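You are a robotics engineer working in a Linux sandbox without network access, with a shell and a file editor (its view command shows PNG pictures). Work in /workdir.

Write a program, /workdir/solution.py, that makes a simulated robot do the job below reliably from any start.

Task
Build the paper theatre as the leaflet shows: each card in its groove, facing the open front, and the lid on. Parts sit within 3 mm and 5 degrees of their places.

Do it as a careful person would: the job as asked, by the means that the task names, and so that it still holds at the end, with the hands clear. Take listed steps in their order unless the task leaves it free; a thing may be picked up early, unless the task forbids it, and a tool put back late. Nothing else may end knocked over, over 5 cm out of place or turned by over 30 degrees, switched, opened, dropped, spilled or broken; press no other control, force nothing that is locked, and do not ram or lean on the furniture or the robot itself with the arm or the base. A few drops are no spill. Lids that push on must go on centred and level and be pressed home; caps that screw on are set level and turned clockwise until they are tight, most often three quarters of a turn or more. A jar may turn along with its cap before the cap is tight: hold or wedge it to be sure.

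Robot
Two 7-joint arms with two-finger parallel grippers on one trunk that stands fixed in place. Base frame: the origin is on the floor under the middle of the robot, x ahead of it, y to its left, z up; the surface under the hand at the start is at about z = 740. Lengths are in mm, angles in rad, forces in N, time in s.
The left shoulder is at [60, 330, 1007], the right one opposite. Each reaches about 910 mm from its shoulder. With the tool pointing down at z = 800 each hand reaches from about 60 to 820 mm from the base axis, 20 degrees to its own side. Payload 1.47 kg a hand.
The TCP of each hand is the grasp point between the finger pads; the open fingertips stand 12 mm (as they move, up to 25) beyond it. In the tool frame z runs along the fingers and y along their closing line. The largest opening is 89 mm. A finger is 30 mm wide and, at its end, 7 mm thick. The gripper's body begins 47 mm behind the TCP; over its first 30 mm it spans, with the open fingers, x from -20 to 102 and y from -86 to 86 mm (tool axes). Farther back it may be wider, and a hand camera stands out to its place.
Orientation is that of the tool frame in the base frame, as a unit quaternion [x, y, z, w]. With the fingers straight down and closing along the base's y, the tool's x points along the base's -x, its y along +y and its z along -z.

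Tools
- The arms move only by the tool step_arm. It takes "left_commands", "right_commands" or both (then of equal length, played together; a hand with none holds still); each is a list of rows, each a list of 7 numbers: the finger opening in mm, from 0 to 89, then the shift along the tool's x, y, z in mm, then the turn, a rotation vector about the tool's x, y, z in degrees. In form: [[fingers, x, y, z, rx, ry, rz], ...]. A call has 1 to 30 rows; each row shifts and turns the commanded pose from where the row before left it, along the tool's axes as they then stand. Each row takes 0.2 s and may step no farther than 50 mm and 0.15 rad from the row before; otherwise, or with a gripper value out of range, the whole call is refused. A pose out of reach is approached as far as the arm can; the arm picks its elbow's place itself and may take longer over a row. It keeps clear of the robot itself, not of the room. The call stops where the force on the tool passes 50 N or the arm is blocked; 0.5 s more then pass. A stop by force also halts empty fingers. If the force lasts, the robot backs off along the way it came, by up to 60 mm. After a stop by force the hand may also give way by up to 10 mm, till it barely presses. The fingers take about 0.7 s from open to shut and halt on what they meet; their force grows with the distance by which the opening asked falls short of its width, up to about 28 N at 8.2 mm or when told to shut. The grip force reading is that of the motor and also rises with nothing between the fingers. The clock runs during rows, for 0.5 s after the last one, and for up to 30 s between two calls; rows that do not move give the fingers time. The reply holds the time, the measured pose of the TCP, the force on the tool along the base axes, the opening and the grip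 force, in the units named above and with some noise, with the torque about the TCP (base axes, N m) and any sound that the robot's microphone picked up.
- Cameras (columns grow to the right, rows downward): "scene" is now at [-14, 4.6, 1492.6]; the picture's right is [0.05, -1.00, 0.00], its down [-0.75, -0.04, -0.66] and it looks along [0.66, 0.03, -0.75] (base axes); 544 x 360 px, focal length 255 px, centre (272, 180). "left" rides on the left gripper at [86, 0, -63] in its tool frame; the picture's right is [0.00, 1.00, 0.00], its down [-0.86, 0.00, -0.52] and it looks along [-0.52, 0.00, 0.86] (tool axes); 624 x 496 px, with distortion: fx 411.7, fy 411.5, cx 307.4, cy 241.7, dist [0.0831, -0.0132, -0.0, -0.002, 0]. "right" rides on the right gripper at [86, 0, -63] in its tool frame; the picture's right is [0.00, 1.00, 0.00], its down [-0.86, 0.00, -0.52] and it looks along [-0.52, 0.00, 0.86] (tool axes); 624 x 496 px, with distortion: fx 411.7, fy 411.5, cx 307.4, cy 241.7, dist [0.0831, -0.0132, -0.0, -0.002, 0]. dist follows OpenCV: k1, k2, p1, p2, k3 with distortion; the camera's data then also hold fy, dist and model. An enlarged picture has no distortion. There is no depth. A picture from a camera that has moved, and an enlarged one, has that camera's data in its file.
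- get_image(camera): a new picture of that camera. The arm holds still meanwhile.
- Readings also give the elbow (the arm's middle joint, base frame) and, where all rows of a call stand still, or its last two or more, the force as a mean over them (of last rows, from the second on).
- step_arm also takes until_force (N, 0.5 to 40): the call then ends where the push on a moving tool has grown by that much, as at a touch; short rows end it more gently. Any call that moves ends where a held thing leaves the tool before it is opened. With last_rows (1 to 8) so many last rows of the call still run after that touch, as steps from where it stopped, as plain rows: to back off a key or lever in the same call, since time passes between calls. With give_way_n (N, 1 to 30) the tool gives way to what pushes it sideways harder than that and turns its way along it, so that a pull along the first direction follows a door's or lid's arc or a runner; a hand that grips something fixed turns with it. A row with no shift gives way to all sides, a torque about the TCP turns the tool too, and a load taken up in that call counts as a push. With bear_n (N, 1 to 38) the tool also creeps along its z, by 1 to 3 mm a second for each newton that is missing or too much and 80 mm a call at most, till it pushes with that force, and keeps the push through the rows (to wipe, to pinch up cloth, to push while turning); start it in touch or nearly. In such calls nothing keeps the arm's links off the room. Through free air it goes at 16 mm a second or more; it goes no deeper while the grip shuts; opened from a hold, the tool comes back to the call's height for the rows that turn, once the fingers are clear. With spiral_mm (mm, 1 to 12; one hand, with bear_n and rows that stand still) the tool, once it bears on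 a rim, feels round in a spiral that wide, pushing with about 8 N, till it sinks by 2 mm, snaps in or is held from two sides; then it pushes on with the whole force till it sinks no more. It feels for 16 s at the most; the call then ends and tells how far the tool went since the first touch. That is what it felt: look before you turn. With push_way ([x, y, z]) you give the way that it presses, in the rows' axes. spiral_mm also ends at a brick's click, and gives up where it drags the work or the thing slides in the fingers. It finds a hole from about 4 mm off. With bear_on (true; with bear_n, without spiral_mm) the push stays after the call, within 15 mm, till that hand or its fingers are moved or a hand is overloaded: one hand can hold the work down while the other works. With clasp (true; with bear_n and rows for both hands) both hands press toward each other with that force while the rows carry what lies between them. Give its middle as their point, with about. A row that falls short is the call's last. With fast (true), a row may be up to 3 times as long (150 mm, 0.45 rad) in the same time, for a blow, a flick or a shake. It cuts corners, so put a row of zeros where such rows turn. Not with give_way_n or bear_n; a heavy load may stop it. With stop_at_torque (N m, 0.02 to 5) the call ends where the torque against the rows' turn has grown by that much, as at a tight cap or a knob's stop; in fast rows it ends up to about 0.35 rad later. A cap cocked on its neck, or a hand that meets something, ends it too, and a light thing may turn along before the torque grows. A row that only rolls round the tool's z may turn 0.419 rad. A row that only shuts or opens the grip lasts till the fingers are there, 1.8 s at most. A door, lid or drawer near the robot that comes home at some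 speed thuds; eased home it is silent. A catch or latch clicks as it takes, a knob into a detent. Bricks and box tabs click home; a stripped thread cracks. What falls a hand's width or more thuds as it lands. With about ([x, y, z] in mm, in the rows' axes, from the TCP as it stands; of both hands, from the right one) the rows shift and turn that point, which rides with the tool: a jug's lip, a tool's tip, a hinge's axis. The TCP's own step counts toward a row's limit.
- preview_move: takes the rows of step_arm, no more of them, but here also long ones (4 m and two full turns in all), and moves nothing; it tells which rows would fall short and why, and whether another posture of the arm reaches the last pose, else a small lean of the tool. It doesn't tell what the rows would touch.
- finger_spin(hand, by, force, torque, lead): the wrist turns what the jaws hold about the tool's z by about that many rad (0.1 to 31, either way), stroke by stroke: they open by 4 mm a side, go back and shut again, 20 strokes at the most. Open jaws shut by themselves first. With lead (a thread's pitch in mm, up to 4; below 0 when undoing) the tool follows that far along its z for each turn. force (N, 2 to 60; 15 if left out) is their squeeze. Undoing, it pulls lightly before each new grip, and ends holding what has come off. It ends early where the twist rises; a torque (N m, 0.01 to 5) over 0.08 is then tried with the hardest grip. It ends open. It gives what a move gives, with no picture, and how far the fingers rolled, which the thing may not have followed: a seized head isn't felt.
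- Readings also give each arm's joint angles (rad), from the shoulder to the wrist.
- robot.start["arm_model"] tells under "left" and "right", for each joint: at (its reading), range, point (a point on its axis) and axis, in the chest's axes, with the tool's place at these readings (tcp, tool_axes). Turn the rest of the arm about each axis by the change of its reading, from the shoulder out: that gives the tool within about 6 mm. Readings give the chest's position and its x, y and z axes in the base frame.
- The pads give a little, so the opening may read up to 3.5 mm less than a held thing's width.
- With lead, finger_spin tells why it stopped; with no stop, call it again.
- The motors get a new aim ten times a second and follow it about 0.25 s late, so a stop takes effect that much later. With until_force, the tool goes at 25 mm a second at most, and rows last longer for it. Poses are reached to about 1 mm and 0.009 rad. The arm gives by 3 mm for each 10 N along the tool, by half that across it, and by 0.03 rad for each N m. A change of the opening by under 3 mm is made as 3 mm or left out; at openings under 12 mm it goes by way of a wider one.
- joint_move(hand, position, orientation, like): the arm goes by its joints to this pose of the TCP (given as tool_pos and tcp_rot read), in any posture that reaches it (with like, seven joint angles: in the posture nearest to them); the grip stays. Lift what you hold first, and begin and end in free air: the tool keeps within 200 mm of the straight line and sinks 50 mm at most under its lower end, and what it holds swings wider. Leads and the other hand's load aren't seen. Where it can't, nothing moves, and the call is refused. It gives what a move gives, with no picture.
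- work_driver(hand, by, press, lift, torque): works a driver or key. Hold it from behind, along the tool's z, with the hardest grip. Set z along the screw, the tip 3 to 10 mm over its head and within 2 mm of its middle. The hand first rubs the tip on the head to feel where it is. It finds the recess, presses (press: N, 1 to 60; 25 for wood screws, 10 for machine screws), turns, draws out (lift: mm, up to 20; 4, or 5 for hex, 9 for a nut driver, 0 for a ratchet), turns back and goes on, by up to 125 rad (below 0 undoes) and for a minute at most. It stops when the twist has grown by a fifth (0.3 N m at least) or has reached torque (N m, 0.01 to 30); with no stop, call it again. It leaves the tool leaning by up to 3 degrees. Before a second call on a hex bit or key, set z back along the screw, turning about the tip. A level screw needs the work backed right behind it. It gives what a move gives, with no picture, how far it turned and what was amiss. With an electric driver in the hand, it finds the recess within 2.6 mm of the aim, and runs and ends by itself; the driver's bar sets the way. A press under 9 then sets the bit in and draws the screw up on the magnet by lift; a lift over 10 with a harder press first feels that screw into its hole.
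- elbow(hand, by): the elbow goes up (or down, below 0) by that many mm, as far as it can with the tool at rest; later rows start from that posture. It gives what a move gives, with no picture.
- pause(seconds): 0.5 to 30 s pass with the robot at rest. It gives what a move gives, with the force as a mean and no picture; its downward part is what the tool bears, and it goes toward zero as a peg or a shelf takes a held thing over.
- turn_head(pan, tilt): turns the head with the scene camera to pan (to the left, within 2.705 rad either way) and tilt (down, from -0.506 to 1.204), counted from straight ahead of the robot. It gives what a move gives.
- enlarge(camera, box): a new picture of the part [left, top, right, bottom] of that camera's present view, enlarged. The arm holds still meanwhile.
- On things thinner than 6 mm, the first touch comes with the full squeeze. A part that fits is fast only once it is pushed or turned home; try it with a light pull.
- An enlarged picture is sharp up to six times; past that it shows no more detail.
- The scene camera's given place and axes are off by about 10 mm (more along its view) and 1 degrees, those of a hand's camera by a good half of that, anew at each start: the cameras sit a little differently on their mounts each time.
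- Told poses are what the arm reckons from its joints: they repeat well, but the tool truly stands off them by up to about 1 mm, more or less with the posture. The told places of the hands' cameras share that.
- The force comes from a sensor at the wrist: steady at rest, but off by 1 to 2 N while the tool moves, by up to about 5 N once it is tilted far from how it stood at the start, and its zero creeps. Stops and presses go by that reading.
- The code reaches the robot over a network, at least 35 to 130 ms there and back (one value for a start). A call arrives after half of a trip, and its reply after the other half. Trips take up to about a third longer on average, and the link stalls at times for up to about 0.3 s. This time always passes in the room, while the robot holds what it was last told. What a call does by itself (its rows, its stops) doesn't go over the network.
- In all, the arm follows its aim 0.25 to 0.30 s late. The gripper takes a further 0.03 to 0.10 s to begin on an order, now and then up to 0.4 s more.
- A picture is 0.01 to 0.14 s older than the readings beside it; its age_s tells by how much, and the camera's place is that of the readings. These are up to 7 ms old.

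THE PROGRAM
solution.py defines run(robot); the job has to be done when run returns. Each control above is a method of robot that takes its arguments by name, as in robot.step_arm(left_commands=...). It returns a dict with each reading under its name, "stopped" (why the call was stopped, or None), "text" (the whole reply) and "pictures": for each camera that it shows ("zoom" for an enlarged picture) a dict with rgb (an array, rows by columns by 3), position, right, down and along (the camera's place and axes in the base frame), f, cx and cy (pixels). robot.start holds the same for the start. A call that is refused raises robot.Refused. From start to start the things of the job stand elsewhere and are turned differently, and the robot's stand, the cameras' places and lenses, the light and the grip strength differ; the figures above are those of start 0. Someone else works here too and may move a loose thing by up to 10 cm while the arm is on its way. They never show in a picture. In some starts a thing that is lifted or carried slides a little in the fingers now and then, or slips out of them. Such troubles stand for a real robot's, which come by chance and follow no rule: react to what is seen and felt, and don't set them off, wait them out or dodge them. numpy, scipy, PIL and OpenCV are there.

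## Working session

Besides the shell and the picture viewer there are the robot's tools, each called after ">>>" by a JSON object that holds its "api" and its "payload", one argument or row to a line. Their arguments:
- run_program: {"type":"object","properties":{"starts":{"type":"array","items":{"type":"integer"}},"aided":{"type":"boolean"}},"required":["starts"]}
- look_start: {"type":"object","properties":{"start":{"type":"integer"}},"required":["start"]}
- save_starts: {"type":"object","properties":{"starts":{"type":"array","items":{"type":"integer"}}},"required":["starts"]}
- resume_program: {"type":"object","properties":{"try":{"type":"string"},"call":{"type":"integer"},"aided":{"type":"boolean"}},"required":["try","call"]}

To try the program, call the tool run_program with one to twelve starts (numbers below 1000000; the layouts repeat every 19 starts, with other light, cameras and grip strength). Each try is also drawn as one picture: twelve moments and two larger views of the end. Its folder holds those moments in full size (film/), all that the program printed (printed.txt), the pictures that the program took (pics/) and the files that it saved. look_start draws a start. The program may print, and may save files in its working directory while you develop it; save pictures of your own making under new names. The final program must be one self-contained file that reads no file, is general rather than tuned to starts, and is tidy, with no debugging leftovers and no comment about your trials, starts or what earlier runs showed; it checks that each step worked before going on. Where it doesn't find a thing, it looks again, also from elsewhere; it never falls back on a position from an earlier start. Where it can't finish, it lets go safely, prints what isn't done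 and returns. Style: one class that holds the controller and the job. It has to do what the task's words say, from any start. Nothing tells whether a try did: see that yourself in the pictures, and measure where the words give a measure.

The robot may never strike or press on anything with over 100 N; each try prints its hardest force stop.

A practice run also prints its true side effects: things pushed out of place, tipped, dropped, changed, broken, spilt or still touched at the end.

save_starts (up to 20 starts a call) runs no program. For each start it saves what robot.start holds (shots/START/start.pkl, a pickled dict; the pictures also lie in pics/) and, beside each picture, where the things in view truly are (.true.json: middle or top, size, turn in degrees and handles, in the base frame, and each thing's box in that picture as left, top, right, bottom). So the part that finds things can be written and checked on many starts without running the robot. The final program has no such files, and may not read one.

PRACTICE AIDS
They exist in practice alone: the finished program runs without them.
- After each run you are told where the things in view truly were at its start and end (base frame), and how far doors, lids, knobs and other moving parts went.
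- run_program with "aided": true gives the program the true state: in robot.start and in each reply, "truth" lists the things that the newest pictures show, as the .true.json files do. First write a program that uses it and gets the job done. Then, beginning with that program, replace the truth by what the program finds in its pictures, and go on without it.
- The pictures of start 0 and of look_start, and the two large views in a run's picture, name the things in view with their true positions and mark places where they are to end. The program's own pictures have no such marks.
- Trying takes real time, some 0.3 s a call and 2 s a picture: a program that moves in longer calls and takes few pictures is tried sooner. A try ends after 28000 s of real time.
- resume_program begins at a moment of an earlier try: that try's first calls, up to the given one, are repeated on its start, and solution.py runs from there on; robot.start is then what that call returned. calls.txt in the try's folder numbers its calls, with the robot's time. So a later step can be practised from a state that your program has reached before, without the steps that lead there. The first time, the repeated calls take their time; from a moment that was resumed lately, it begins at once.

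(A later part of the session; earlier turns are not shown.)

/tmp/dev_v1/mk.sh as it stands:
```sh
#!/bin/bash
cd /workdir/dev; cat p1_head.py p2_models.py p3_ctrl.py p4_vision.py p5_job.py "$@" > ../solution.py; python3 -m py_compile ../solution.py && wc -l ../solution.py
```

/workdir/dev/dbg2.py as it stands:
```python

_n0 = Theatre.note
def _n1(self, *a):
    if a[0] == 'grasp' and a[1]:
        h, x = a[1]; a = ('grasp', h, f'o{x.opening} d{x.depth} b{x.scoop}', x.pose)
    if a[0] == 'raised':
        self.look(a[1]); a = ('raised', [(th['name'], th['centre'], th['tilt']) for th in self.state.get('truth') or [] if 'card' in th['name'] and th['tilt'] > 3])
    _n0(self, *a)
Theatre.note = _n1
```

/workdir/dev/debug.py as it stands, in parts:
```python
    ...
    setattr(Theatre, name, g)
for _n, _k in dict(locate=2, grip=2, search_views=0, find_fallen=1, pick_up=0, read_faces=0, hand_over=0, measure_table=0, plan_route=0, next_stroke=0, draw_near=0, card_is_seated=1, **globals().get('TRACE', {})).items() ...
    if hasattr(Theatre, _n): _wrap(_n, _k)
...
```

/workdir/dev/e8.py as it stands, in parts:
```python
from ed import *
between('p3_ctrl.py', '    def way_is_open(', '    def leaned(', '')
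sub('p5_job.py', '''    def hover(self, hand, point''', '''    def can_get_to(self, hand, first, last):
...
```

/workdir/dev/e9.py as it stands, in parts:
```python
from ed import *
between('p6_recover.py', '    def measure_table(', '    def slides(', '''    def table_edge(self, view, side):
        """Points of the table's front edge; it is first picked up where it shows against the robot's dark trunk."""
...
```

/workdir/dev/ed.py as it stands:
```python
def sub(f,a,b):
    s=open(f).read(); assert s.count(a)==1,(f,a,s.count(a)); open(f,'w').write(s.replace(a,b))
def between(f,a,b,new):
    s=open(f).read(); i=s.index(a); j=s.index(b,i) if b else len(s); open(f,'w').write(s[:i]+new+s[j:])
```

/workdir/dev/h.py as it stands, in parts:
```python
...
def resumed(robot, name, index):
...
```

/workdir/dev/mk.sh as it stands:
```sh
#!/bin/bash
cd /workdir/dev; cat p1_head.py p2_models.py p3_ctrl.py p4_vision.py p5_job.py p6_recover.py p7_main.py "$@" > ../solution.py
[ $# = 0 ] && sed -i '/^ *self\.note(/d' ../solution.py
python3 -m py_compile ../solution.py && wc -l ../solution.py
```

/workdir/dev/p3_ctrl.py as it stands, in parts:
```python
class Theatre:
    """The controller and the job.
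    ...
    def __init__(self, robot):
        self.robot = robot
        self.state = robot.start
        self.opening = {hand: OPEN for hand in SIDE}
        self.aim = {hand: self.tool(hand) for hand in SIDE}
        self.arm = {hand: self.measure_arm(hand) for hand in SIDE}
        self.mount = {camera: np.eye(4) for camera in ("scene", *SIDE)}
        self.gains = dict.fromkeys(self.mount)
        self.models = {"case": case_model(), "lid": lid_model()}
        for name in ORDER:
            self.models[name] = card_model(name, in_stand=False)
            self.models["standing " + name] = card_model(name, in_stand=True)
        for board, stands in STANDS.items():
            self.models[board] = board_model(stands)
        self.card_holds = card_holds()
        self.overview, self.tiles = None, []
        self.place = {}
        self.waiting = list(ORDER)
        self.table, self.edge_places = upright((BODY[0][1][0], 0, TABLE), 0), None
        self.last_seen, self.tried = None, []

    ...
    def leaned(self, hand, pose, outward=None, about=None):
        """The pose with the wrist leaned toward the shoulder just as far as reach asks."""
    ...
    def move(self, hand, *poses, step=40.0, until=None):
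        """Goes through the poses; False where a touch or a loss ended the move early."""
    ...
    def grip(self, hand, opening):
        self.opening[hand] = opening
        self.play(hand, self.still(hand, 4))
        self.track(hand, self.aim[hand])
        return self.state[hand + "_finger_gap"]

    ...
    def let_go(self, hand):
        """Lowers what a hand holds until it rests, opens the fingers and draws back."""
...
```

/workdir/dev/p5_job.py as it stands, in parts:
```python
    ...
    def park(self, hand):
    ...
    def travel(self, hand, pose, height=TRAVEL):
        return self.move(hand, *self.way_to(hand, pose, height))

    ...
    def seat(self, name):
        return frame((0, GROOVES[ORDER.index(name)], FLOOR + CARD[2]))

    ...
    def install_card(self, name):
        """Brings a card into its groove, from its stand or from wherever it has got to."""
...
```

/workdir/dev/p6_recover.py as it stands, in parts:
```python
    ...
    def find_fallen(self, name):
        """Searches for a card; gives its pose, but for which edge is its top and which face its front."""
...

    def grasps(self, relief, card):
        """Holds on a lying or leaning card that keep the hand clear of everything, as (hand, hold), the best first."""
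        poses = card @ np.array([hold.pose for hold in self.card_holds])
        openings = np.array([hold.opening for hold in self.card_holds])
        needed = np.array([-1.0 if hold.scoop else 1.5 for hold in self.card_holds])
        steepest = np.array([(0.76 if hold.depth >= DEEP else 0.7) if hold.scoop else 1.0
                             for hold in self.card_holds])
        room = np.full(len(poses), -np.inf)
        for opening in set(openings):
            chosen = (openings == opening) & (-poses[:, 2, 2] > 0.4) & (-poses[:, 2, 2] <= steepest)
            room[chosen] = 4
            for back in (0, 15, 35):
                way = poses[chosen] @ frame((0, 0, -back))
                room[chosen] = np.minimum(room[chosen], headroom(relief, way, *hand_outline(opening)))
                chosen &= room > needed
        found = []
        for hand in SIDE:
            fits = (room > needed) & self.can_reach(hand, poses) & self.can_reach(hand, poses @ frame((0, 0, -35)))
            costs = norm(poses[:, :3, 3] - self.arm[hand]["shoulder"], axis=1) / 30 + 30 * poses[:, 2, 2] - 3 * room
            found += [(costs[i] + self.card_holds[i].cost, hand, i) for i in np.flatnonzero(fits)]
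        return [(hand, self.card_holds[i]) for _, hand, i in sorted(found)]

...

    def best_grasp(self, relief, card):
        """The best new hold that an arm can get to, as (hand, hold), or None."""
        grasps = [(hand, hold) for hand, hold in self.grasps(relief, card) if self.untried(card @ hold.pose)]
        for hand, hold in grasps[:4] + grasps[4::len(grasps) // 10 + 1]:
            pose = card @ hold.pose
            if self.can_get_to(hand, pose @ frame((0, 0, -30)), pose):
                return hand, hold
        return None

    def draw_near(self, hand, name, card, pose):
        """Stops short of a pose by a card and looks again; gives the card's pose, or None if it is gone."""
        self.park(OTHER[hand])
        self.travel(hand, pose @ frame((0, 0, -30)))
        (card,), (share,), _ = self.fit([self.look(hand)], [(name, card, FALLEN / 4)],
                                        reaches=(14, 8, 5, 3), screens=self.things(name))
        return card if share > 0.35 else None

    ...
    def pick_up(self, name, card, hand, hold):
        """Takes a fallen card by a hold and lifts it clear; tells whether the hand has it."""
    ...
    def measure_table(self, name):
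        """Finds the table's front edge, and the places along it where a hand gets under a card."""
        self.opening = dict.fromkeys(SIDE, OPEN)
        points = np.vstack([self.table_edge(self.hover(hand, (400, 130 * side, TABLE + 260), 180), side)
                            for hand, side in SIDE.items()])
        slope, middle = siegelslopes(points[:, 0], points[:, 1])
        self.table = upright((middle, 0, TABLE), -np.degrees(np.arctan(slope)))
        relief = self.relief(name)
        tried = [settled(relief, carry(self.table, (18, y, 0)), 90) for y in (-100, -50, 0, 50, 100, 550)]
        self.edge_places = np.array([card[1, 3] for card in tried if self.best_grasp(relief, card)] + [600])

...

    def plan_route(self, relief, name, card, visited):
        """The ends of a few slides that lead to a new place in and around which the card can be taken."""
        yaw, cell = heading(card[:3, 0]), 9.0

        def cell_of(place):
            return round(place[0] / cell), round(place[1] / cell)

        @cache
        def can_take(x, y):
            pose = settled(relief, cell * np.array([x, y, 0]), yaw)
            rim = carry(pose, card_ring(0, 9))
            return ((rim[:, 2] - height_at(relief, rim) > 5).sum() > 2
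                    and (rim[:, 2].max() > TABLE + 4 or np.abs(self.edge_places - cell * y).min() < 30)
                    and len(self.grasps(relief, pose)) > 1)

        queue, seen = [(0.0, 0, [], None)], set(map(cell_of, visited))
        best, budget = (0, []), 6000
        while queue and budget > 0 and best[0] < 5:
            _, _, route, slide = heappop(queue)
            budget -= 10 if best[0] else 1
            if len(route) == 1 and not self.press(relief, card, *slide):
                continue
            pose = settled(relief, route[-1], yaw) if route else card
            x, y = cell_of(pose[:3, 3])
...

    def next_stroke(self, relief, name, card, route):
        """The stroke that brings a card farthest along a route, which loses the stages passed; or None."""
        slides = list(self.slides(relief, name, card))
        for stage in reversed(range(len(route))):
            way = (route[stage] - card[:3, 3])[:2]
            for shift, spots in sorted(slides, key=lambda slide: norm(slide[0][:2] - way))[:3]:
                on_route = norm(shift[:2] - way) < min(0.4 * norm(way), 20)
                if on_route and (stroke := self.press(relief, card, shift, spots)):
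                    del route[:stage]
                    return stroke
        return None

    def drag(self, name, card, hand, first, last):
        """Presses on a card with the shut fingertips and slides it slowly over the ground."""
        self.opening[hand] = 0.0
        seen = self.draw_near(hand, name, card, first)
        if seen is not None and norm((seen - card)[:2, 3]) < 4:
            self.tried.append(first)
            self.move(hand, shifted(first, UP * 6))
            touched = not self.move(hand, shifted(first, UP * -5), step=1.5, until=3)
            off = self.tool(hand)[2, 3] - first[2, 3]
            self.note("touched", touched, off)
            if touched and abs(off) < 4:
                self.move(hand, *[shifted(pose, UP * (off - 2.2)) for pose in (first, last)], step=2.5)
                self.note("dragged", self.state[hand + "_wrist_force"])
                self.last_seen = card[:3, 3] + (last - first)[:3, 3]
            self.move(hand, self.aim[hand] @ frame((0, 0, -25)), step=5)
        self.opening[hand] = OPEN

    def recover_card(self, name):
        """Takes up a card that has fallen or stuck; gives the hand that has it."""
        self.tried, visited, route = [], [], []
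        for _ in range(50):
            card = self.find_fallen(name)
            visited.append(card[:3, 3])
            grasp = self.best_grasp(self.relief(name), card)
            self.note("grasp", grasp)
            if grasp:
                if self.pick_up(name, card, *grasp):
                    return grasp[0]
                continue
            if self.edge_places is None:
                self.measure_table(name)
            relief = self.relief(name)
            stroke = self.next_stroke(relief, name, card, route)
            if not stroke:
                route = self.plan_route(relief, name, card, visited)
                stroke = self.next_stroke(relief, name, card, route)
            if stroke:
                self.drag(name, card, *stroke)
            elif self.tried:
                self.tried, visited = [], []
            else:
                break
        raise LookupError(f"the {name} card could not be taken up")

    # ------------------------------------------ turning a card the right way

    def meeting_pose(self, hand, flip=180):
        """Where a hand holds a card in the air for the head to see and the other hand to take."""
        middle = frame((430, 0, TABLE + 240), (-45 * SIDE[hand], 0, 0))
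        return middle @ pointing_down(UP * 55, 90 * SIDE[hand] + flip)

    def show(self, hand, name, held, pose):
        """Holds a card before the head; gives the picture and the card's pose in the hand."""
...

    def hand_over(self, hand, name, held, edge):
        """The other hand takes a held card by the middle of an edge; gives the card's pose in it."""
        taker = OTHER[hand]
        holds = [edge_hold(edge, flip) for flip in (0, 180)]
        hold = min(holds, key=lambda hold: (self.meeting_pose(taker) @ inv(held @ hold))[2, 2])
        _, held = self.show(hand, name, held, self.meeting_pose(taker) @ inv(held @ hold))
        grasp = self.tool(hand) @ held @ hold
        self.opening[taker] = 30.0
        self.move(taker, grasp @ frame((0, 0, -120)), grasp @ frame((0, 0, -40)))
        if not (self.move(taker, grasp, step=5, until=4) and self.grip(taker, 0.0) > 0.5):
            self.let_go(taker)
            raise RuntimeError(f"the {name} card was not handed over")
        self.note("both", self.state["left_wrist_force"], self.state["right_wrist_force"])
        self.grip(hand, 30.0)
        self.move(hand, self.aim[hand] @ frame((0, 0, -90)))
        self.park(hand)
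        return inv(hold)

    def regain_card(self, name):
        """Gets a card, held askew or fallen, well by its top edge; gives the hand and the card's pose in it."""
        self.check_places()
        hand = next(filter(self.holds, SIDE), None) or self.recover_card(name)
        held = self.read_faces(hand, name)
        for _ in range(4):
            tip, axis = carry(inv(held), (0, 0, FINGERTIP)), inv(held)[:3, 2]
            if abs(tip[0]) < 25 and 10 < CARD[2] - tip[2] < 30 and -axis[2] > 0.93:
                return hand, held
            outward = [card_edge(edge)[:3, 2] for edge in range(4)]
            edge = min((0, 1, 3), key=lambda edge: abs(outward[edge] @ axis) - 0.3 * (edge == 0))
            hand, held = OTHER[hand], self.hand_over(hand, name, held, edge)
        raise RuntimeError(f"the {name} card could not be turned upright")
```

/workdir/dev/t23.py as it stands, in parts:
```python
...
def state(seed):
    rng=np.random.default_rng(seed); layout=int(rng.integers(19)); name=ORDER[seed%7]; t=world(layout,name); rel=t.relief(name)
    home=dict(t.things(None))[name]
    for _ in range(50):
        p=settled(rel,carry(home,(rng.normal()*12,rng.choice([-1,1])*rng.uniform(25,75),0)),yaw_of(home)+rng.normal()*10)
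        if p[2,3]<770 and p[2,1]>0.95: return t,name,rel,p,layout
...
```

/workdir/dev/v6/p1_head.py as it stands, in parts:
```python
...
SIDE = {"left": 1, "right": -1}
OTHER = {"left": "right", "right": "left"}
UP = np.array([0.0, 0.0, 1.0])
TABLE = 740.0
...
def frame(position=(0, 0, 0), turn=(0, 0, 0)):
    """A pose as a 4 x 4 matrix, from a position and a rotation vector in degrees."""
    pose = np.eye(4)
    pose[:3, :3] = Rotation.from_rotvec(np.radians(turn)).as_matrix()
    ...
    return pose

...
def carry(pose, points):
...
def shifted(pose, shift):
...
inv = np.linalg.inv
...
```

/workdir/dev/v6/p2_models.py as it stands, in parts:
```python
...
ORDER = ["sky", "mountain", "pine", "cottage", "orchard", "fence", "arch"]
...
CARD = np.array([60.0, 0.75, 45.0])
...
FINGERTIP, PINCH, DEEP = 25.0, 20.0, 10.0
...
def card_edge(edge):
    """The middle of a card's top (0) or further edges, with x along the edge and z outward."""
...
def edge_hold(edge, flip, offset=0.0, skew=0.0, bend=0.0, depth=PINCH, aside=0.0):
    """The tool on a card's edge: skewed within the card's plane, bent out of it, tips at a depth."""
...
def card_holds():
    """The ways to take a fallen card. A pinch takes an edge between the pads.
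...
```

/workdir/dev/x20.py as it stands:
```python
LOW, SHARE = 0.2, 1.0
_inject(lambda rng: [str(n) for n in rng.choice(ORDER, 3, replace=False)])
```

```bash
cd /workdir/dev; mkdir -p v7; cp p[1-7]_*.py v7/; cat > e10.py <<'P'
from ed import *
f='p6_recover.py'
sub(f,'''    def grasps(self, relief, card):
        """Holds on a lying or leaning card that keep the hand clear of everything, as (hand, hold), the best first."""
        poses = card @ np.array([hold.pose for hold in self.card_holds])
        openings = np.array([hold.opening for hold in self.card_holds])
        needed = np.array([-1.0 if hold.scoop else 1.5 for hold in self.card_holds])
        steepest = np.array([(0.76 if hold.depth >= DEEP else 0.7) if hold.scoop else 1.0
                             for hold in self.card_holds])
''','''    def grasps(self, relief, card, holds):
        """Holds on a lying or leaning card that keep the hand clear of everything, as (hand, hold), the best first."""
        poses = card @ np.array([hold.pose for hold in holds])
        openings = np.array([hold.opening for hold in holds])
        needed = np.array([-1.0 if hold.scoop else 1.5 for hold in holds])
        steepest = np.array([(0.76 if hold.depth >= DEEP else 0.7) if hold.scoop else 1.0 for hold in holds])
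''')
sub(f,'''(costs[i] + self.card_holds[i].cost, hand, i)''','''(costs[i] + holds[i].cost, hand, i)''')
sub(f,'''[(hand, self.card_holds[i]) for''','''[(hand, holds[i]) for''')
sub(f,'''def best_grasp(self, relief, card):''','''def best_grasp(self, relief, card, holds):''')
sub(f,'''in self.grasps(relief, card) if''','''in self.grasps(relief, card, holds) if''')
sub(f,'''        self.edge_places = np.array([card[1, 3] for card in tried if self.best_grasp(relief, card)] + [600])''',
'''        places = [card[1, 3] for card in tried if self.best_grasp(relief, card, self.sure_holds)]
        self.edge_places = np.array([*places, 600])''')
sub(f,'''def plan_route(self, relief, name, card, visited):''','''def plan_route(self, relief, name, card, holds):''')
sub(f,'''len(self.grasps(relief, pose)) > 1''','''len(self.grasps(relief, pose, holds)) > 1''')
sub(f,'''set(map(cell_of, visited))''','''set(map(cell_of, self.visited))''')
sub(f,'''    def next_stroke(self, relief, name, card, route):
        """The stroke that brings a card farthest along a route, which loses the stages passed; or None."""
        slides = list(self.slides(relief, name, card))
        for stage in reversed(range(len(route))):
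            way = (route[stage] - card[:3, 3])[:2]
''','''    def next_stroke(self, relief, name, card):
        """The stroke that brings a card farthest along its route, which loses the stages passed; or None."""
        slides = list(self.slides(relief, name, card))
        for stage in reversed(range(len(self.route))):
            way = (self.route[stage] - card[:3, 3])[:2]
''')
sub(f,'''del route[:stage]''','''del self.route[:stage]''')
between(f,'    def recover_card(','    # ------------------------------------------ turning','''    def work_on(self, name, card, holds):
        """Tries one of the holds on a fallen card, or slides it toward a place for one; False if neither can be."""
        grasp = self.best_grasp(self.relief(name), card, holds)
        self.note("grasp", grasp)
        if grasp:
            self.pick_up(name, card, *grasp)
            return True
        if self.edge_places is None:
            self.measure_table(name)
        relief = self.relief(name)
        stroke = self.next_stroke(relief, name, card)
        if not stroke:
            self.route = self.plan_route(relief, name, card, holds)
            stroke = self.next_stroke(relief, name, card)
        if stroke:
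            self.drag(name, card, *stroke)
        return bool(stroke)

    def recover_card(self, name):
        """Takes up a card that has fallen or stuck; gives the hand that has it."""
        self.tried, self.visited, self.route = [], [], []
        for _ in range(60):
            card = self.find_fallen(name)
            self.visited.append(card[:3, 3])
            if not any(self.work_on(name, card, holds) for holds in (self.sure_holds, self.all_holds)):
                if not self.tried:
                    break
                self.tried, self.visited = [], []
            for hand in filter(self.holds, SIDE):
                return hand
        raise LookupError(f"the {name} card could not be taken up")

''')
# hand-over
sub(f,'''    def meeting_pose(self, hand, flip=180):''','''    def meeting_pose(self, hand, flip=180, lean=45.0):''')
sub(f,'''(-45 * SIDE[hand], 0, 0))''','''(-lean * SIDE[hand], 0, 0))''')
sub(f,'''    def hand_over(self, hand, name, held, edge):
        """The other hand takes a held card by the middle of an edge; gives the card's pose in it."""
        taker = OTHER[hand]
        holds = [edge_hold(edge, flip) for flip in (0, 180)]
        hold = min(holds, key=lambda hold: (self.meeting_pose(taker) @ inv(held @ hold))[2, 2])
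        _, held = self.show(hand, name, held, self.meeting_pose(taker) @ inv(held @ hold))
''','''    def hand_over(self, hand, name, held):
        """The other hand takes a held card by its top edge if that is free, else by a side; gives its pose there."""
        taker = OTHER[hand]
        angles = [np.degrees(np.arccos((held @ edge_hold(edge, 0))[2, 2].clip(-1, 1))) for edge in range(4)]
        edge = 0 if 70 < angles[0] < 140 else max((1, 3), key=angles.__getitem__)
        meeting = self.meeting_pose(taker, lean=max(angles[edge] / 2, 45))
        hold = min((edge_hold(edge, flip) for flip in (0, 180)), key=lambda hold: (meeting @ inv(held @ hold))[2, 2])
        self.note("hand over", edge, angles)
        _, held = self.show(hand, name, held, meeting @ inv(held @ hold))
''')
sub(f,'''        self.move(taker, grasp @ frame((0, 0, -120)), grasp @ frame((0, 0, -40)))
        if not (self.move(taker, grasp, step=5, until=4) and self.grip(taker, 0.0) > 0.5):''','''        self.move(taker, grasp @ frame((0, 0, -120)))
        if not (self.move(taker, grasp, step=5, until=4) and self.grip(taker, 0.0) > 0.5):''')
sub(f,'''            outward = [card_edge(edge)[:3, 2] for edge in range(4)]
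            edge = min((0, 1, 3), key=lambda edge: abs(outward[edge] @ axis) - 0.3 * (edge == 0))
            hand, held = OTHER[hand], self.hand_over(hand, name, held, edge)''','''            hand, held = OTHER[hand], self.hand_over(hand, name, held)''')
f='p3_ctrl.py'
sub(f,'''        self.card_holds = card_holds()
''','''        self.all_holds = card_holds()
        self.sure_holds = [hold for hold in self.all_holds if hold.depth >= DEEP or not hold.scoop]
''')
sub(f,'''self.last_seen, self.tried = None, []''','''self.last_seen, self.tried, self.visited, self.route = None, [], [], []''')
P
python3 e10.py; grep -n "def pick_up" -A26 p6_recover.py; cat x17.py; grep -n "hand_over\|regain\|read_faces\|INJECT\|RAISED\|STOP" ../runs/070_start351*/log.txt | head -50
```

```text
170:    def pick_up(self, name, card, hand, hold):
171-        """Takes a fallen card by a hold and lifts it clear; tells whether the hand has it."""
172-        self.opening[hand] = hold.opening
173-        card = self.draw_near(hand, name, card, card @ hold.pose)
174-        if card is None:
175-            return False
176-        grasp = card @ hold.pose
177-        inward = grasp[:3, 2] * (1, 1, 0) / norm(grasp[:2, 2]) if hold.scoop else np.zeros(3)
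178-        self.tried.append(grasp)
179-        self.move(hand, shifted(grasp @ frame((0, 0, -30)), -3 * inward))
180-        self.move(hand, shifted(grasp @ frame((0, 0, 2.5 if hold.scoop else 0)), -3 * inward), step=2.5, until=3)
181-        short = self.tool(hand)[2, 3] - grasp[2, 3]
182-        self.note("short", short)
183-        if short < 0.4 * hold.depth + 1:
184-            self.move(hand, shifted(grasp, UP * short + 3 * inward), step=2.5)
185-            if hold.scoop and hold.depth < DEEP:
186-                self.stand_up(hand, card, hold, inward)
187-            self.note("raised", hand)
188-            self.grip(hand, 0.0)
189-        if self.holds(hand) and self.state[hand + "_finger_gap"] < (12 if hold.scoop else 4):
190-            self.move(hand, self.leaned(hand, shifted(self.aim[hand], 70 * UP + 14 * inward)), step=3)
191-        if not self.holds(hand) or self.state[hand + "_finger_gap"] > 2.3:
192-            self.let_go(hand)
193-            return False
194-        high = shifted(self.aim[hand], UP * (TABLE + 280 - self.aim[hand][2, 3]))
195-        return self.move(hand, self.leaned(hand, high), step=15)
196-

def _run(robot):
    t = resumed(robot, '063_start444', 63); name = 'arch'; t.waiting = ['arch']
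    for n in ORDER[:6]: t.models["case"]["boxes"].append(carry(t.seat(n), [-CARD, CARD]))
    held = frame((-0.28, 0.58, 54.84), (179.88, -0.23, -0.11))
    held = t.ease_out('left', name, held, -0.4); t.note('OUT', held, t.load('left'))
    t.insert_card(name, 'left', held); t.park_hands(); t.card_is_seated(name)
80:242.8 #113 INJECT cottage 10/12 [446.90 26.00 969.50]
100:308.3 #143 read_faces -> <35.28 0.28 31.23 -0.10 -139.39 0.49>
102:319.5 #147 RAISED hand_over the left arm fell short of its aim
110:346.2 #160 read_faces -> <35.57 0.07 31.55 0.07 -139.39 0.38>
112:   STOP #164 step_arm: stopped in row 4 (left hand): the force on the tool passed its limit at 50  F [2.6, 0.1, 2.8] [-2.9, -4.1, -3.3] T [0.29, 0.19, -0.22] [0.37, -0.21, 0.01] gap 33.5 1.6
113:   STOP #166 step_arm: stopped in row 6 (left hand): the force on the tool changed by as much as w F [0.7, -0.8, 1.0] [0.3, -0.1, 0.1] T [0.27, 0.06, -0.07] [0.04, 0.05, 0.0] gap 29.6 1.6
114:363.1 #168 RAISED hand_over the cottage card was not handed over
122:390.1 #181 read_faces -> <35.44 0.15 31.42 -0.09 -139.32 0.45>
124:401.9 #185 RAISED hand_over the left arm fell short of its aim
132:428.7 #198 read_faces -> <35.47 -0.01 31.55 -0.01 -139.39 0.29>
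134:   STOP #202 step_arm: stopped in row 3 (left hand): the force on the tool passed its limit at 50  F [0.3, -3.4, -2.1] [0.0, 2.8, 2.7] T [0.34, 0.1, -0.12] [-0.03, -0.04, 0.04] gap 30.4 1.6
135:   STOP #204 step_arm: stopped in row 8 (left hand): the force on the tool changed by as much as w F [0.6, -0.9, 1.3] [0.2, -0.1, -0.5] T [0.25, 0.06, -0.08] [0.02, 0.04, 0.0] gap 29.6 1.6
136:445.8 #206 RAISED hand_over the cottage card was not handed over
144:473.1 #219 read_faces -> <35.66 -0.04 31.72 -0.11 -139.39 0.33>
146:484.6 #223 RAISED hand_over the left arm fell short of its aim
154:511.4 #236 read_faces -> <35.53 0.04 31.47 -0.24 -139.41 0.41>
156:   STOP #240 step_arm: stopped in row 3 (right hand): the force on the tool passed its limit at 54 F [-1.6, -0.3, -1.4] [0.8, 10.1, 3.7] T [0.22, -0.02, 0.01] [-0.55, 0.01, 0.01] gap 29.6 1.6
157:   STOP #241 pause: stopped (right hand): the force on the tool passed its limit at 50 N (the r F [0.2, -1.2, 1.3] [0.7, -0.2, -0.6] T [0.29, 0.05, -0.06] [0.01, 0.09, -0.02] gap 30.4 1.6
158:   STOP #242 step_arm: stopped in row 9 (left hand): the force on the tool changed by as much as w F [0.3, -2.0, -0.3] [0.5, 1.0, 1.4] T [0.3, 0.1, -0.11] [0.03, 0.03, -0.02] gap 29.9 1.6
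159:528.6 #244 RAISED hand_over the cottage card was not handed over
167:556.1 #257 read_faces -> <35.69 0.15 31.77 -0.00 -139.43 0.34>
169:   STOP #261 step_arm: stopped in row 4 (right hand): the force on the tool passed its limit at 52 F [0.2, 3.5, -3.7] [0.3, -0.7, 3.6] T [0.08, 0.09, -0.03] [-0.11, 0.06, -0.03] gap 30.7 1.6
170:   STOP #263 step_arm: stopped in row 2 (left hand): the force on the tool changed by as much as w F [0.6, 0.0, 0.8] [0.1, -1.0, 0.1] T [0.3, 0.07, -0.05] [0.11, 0.01, -0.02] gap 29.6 1.6
171:572.3 #265 RAISED hand_over the cottage card was not handed over
172:   STOP #272 step_arm: stopped in row 9 (right hand): the force on the tool changed by as much as  F [-0.2, 0.0, -0.3] [0.6, -0.3, 0.0] T [0.01, -0.02, -0.02] [0.02, 0.09, 0.0] gap 29.6 1.6
```

```bash
cd /workdir/dev; cat > e11.py <<'P'
from ed import *
f='p6_recover.py'
sub(f,'''        """Takes a fallen card by a hold and lifts it clear; tells whether the hand has it."""
        self.opening[hand] = hold.opening
''','''        """Takes a fallen card by a hold and lifts it clear; where that fails, the hand ends empty."""
        self.opening[hand] = hold.opening
''')
sub(f,'''        if card is None:
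            return False
        grasp = card @ hold.pose''','''        if card is None:
            return
        grasp = card @ hold.pose''')
sub(f,'''        self.tried.append(grasp)
''','')
sub(f,'''        if not self.holds(hand) or self.state[hand + "_finger_gap"] > 2.3:
            self.let_go(hand)
            return False
        high = shifted(self.aim[hand], UP * (TABLE + 280 - self.aim[hand][2, 3]))
        return self.move(hand, self.leaned(hand, high), step=15)
''','''        if self.holds(hand) and self.state[hand + "_finger_gap"] < 2.3:
            high = shifted(self.aim[hand], UP * (TABLE + 280 - self.aim[hand][2, 3]))
            self.move(hand, self.leaned(hand, high), step=15)
        else:
            self.let_go(hand)
''')
sub(f,'''            self.tried.append(first)
''','')
sub(f,'''        self.park(OTHER[hand])
        self.travel(hand, pose @ frame((0, 0, -30)))
''','''        self.tried.append(pose)
        self.park(OTHER[hand])
        self.travel(hand, pose @ frame((0, 0, -30)))
''')
sub('debug.py','pick_up=0, ','')
open('dbg2.py','a').write('''
_pu = Theatre.pick_up
def _pu2(self, name, card, hand, hold):
    _pu(self, name, card, hand, hold); self.note('pick_up', '->', self.holds(hand))
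Theatre.pick_up = _pu2
_play = Theatre.play
def _play2(self, *a, **k):
    if self.state['t'] > globals().get('CAP', 1e9): raise LookupError('time cap')
    return _play(self, *a, **k)
Theatre.play = _play2
''')
P
python3 e11.py; sed -n 78,102p ../runs/070_start351*/log.txt | cut -c1-200; sed -n 120,146p ../runs/070_start351*/calls.txt | cut -c1-150
```

```text
228.4 #106 locate view40:right standing cottage -> [0.96 <617.02 -279.35 791.03 1.62 -1.20 -68.22>]
234.2 #109 grip right 0.00 -> 1.60
242.8 #113 INJECT cottage 10/12 [446.90 26.00 969.50]
248.0 #116 locate view41:scene case -> [0.89 <452.44 31.07 740.00 0.01 -0.14 -90.06>]
248.0 #116 seated cottage [0.90 0.00] <0.00 -2.99 56.98 -0.04 0.02 0.00>
248.0 #116 card_is_seated cottage -> False
248.0 #117 locate view42:scene case -> [0.88 <452.37 31.03 739.91 0.05 -0.06 -90.03>]
248.0 #118 locate view43:scene lid -> [1.00 <469.47 -212.19 758.08 0.06 -0.09 -64.58>]
248.0 #119 locate view44:scene big set -> [0.94 <594.15 344.56 739.74 -0.34 0.36 -79.75>]
248.0 #120 locate view45:scene small set -> [0.88 <574.35 -218.81 739.70 -0.05 0.26 -68.31>]
262.3 #126 search_views -> [0.85 <445.46 -67.60 791.59 110.70 29.50 110.50>]
262.3 #126 refined [0.94 1.00 0.88 0.64] [<-0.22 -0.22 -0.01 -0.05 0.01 -0.00> <-0.29 -0.09 -0.30 0.02 0.06 0.15> <-4.19 -1.23 0.01 0.00 0.00 -0.07> <-2.40 -3.61 -0.11 0.02 0.02 0.21>]
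262.3 #126 find_fallen cottage -> <445.46 -67.60 791.59 110.70 29.50 110.50>
274.0 #130 grasp right o14 d20.0 b0 <-9.29 0.00 -48.83 0.00 -40.00 0.00>
279.5 #132 draw_near -> <447.09 -67.50 792.22 110.81 29.27 109.51>
284.6 #134 short 0.56
285.9 #136 raised []
288.0 #137 grip right 0.00 -> 1.60
297.2 #139 pick_up -> True
302.4 #141 locate view51:scene cottage -> [0.96 <431.60 9.14 1023.94 66.79 65.87 -71.85>]
308.3 #143 locate view52:scene cottage -> [0.92 <430.42 -42.16 971.97 3.72 -3.18 90.35>]
308.3 #143 faces cottage [[0.98 [0 0 0]] [-0.39 [0 180 0]] [0.29 [180 0 0]] [-0.71 [0 0 180]]]
308.3 #143 read_faces -> <35.28 0.28 31.23 -0.10 -139.39 0.49>
311.1 #145 locate view53:scene cottage -> [0.96 <431.12 2.84 983.30 -35.24 34.70 84.18>]
319.5 #147 RAISED hand_over the left arm fell short of its aim
120 249.8 s enlarge
121 253.7 s step_arm
122 253.8 s get_image
123 258.1 s step_arm
124 258.2 s get_image
125 262.3 s step_arm
126 262.4 s get_image
127 269.8 s step_arm
128 272.7 s joint_move
129 274.0 s step_arm
130 274.1 s preview_move
131 279.5 s step_arm
132 279.6 s get_image
133 280.9 s step_arm
134 284.6 s step_arm
135 285.9 s step_arm
136 285.9 s get_image
137 288.0 s step_arm
138 293.9 s step_arm
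139 297.2 s step_arm
140 302.4 s step_arm
141 302.5 s enlarge
142 308.3 s step_arm
143 308.4 s enlarge
144 311.1 s step_arm
145 311.2 s enlarge
146 318.2 s step_arm
```

```bash
cd /workdir/dev; cat > x22.py <<'P'

def _resume(robot, run, index, name, last=None):
    t = resumed(robot, run, index)
    t.waiting = ORDER[ORDER.index(name):]
    for n in ORDER[:ORDER.index(name)]: t.models["case"]["boxes"].append(carry(t.seat(n), [-CARD, CARD]))
    take = t.take_card
    def once(n):
        t.take_card = take
        if last: t.last_seen = np.array([*last, TABLE])
        raise RuntimeError('resumed')
    t.take_card = once
    try: t.install_card(name)
    except LookupError as e: print('FAILED', e)
    return t
P
cat > x23.py <<'P'
def _run(robot): _resume(robot, '070_start351', 50, 'cottage')
P
./mk.sh debug.py dbg2.py h.py x22.py x23.py
```

```text
1853 ../solution.py
```

>>> {"api": "resume_program", "payload": {
  "try": "070_start351",
  "call": 139
}}

```text
start 351: the program ran to its end; ended at 396 s after 42 calls; force stops 0; side effects: none; picture: runs/073_start351/film.png
truly, at the start (base frame, mm): theatre case middle [650.0, 60.0, 791.0], turned 3.0 degrees; sky card middle [702.0, -240.0, 791.0], turned -68.0 degrees; mountain card middle [561.0, 268.0, 791.0], turned -80.0 degrees; pine card middle [615.0, 419.0, 791.0], turned -80.0 degrees; cottage card middle [616.0, -280.0, 791.0], turned -68.0 degrees; orchard card middle [463.0, 392.0, 791.0], turned -80.0 degrees; fence card middle [606.0, -133.0, 791.0], turned -68.0 degrees; arch card middle [717.0, 295.0, 791.0], turned -80.0 degrees; theatre lid middle [468.0, -212.0, 763.0], turned -64.0 degrees; paper theatre parts board middle [571.0, -217.0, 749.0], turned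 -68.0 degrees; paper theatre parts board middle [589.0, 344.0, 749.0], turned -80.0 degrees
truly, at the end (base frame, mm): theatre case middle [451.0, 31.0, 791.0], turned -90.0 degrees; sky card middle [493.0, 30.0, 797.0], turned -90.0 degrees; mountain card middle [478.0, 31.0, 797.0], turned -90.0 degrees; pine card middle [463.0, 31.0, 797.0], turned -90.0 degrees; cottage card middle [448.0, 31.0, 797.0], turned -90.0 degrees; orchard card middle [463.0, 392.0, 791.0], turned -80.0 degrees; fence card middle [606.0, -133.0, 791.0], turned -68.0 degrees; arch card middle [717.0, 295.0, 791.0], turned -80.0 degrees; theatre lid middle [468.0, -212.0, 763.0], turned -64.0 degrees; paper theatre parts board middle [589.0, 344.0, 749.0], turned -80.0 degrees; paper theatre parts board middle [571.0, -217.0, 749.0], turned -68.0 degrees
Trying again, as resumed.
```

```bash
cd /workdir/dev; cut -c1-220 ../runs/073_start351/log.txt
```

```text
302.5 #3 locate view1:scene case -> [0.85 <452.26 31.77 739.88 0.04 -0.02 -90.22>]
302.5 #4 locate view2:scene lid -> [1.00 <469.63 -212.28 757.81 0.09 -0.09 -64.58>]
302.5 #5 locate view3:scene big set -> [0.92 <593.98 345.45 739.70 -0.52 0.20 -80.08>]
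302.5 #6 locate view4:scene small set -> [0.89 <574.36 -218.82 739.59 0.02 0.27 -68.33>]
307.7 #8 locate view5:scene cottage -> [0.96 <429.44 9.42 1022.99 66.07 65.72 -71.55>]
313.6 #10 locate view6:scene cottage -> [0.95 <429.18 -41.53 971.77 3.57 -3.20 90.09>]
313.6 #10 faces cottage [[0.93 [0 0 0]] [-0.40 [0 180 0]] [0.18 [180 0 0]] [-0.72 [0 0 180]]]
313.6 #10 read_faces -> <35.65 0.02 31.42 -0.04 -139.23 0.34>
313.6 #10 hand over 1 [40.77 130.77 139.23 49.23]
315.8 #12 locate view7:scene cottage -> [0.93 <429.75 -8.82 975.40 19.30 -19.33 88.18>]
331.9 #16 grip left 0.00 -> 1.30
331.9 #16 both [-1.50 -2.60 2.10] [3.00 0.60 -0.30]
333.5 #17 grip right 30.00 -> 29.90
343.1 #20 hand_over -> <0.00 0.00 65.00 -127.28 0.00 127.28>
343.1 #20 hand over 0 [90.00 0.00 90.00 180.00]
344.8 #22 locate view8:scene cottage -> [0.98 <431.18 -2.89 983.38 34.89 -35.63 84.79>]
360.3 #26 grip right 0.00 -> 1.60
360.3 #26 both [-0.40 -1.40 1.60] [1.30 0.10 -0.60]
362.0 #27 grip left 30.00 -> 29.90
371.1 #30 hand_over -> <0.00 0.00 50.00 -0.00 -180.00 -0.00>
377.8 #33 locate view9:scene cottage -> [1.00 <448.28 30.82 918.99 2.93 3.23 -89.89>]
377.8 #33 locate view9:scene case -> [0.86 <452.11 31.59 739.88 -0.05 -0.06 -90.25>]
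377.8 #33 sight cottage [0.92 0.92] <0.98 -3.54 178.90 -0.19 3.98 0.36> <1.73 1.05 50.46 0.21 -179.94 0.25> <452.36 32.14 739.98 0.11 -0.03 -90.26>
380.1 #36 locate view11:scene cottage -> [1.00 <447.95 29.91 896.46 2.87 3.18 -90.30>]
380.1 #36 locate view11:scene case -> [0.83 <452.22 31.66 739.85 -0.02 -0.07 -90.27>]
380.1 #36 sight cottage [0.89 0.93] <1.89 -4.15 156.72 -0.22 3.88 -0.05> <1.54 1.25 50.34 0.05 179.96 -0.21> <452.28 31.83 740.07 0.12 -0.03 -90.25>
391.8 #40 grip right 20.00 -> 20.00
396.3 #42 locate view13:scene case -> [0.86 <452.30 31.41 740.04 0.02 -0.14 -90.22>]
396.3 #42 seated cottage [0.89 0.78] <-0.01 -3.00 57.26 -0.05 0.26 0.01>
396.3 #42 card_is_seated cottage -> True
real 57
```

View /workdir/runs/073_start351/film.png

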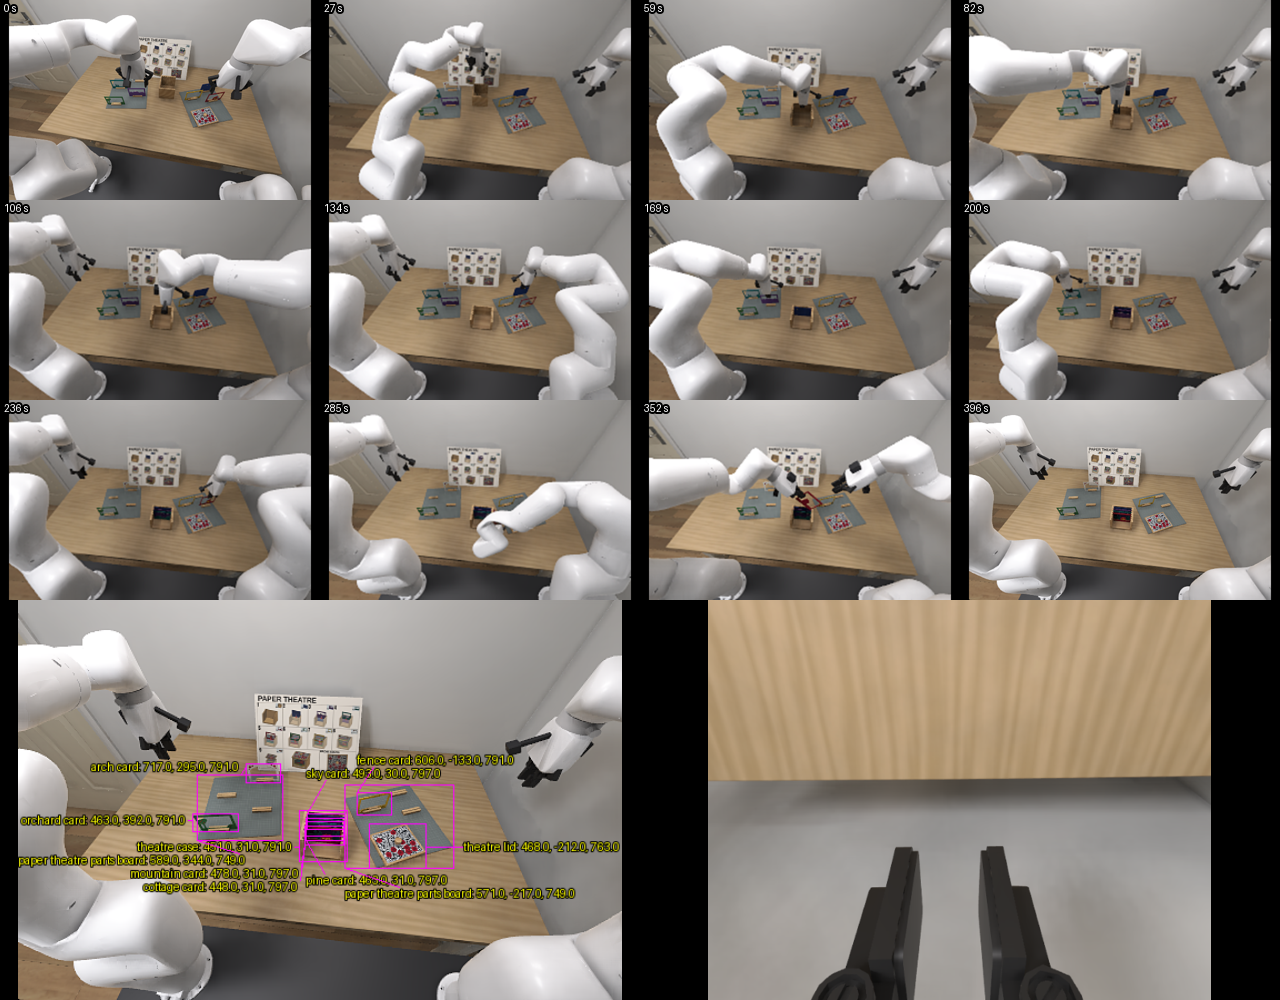

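```bash
cd /workdir/dev; echo "CAP = 2400" > cap.py; ./mk.sh debug.py dbg2.py inj.py x20.py cap.py
```

```text
1780 ../solution.py
```

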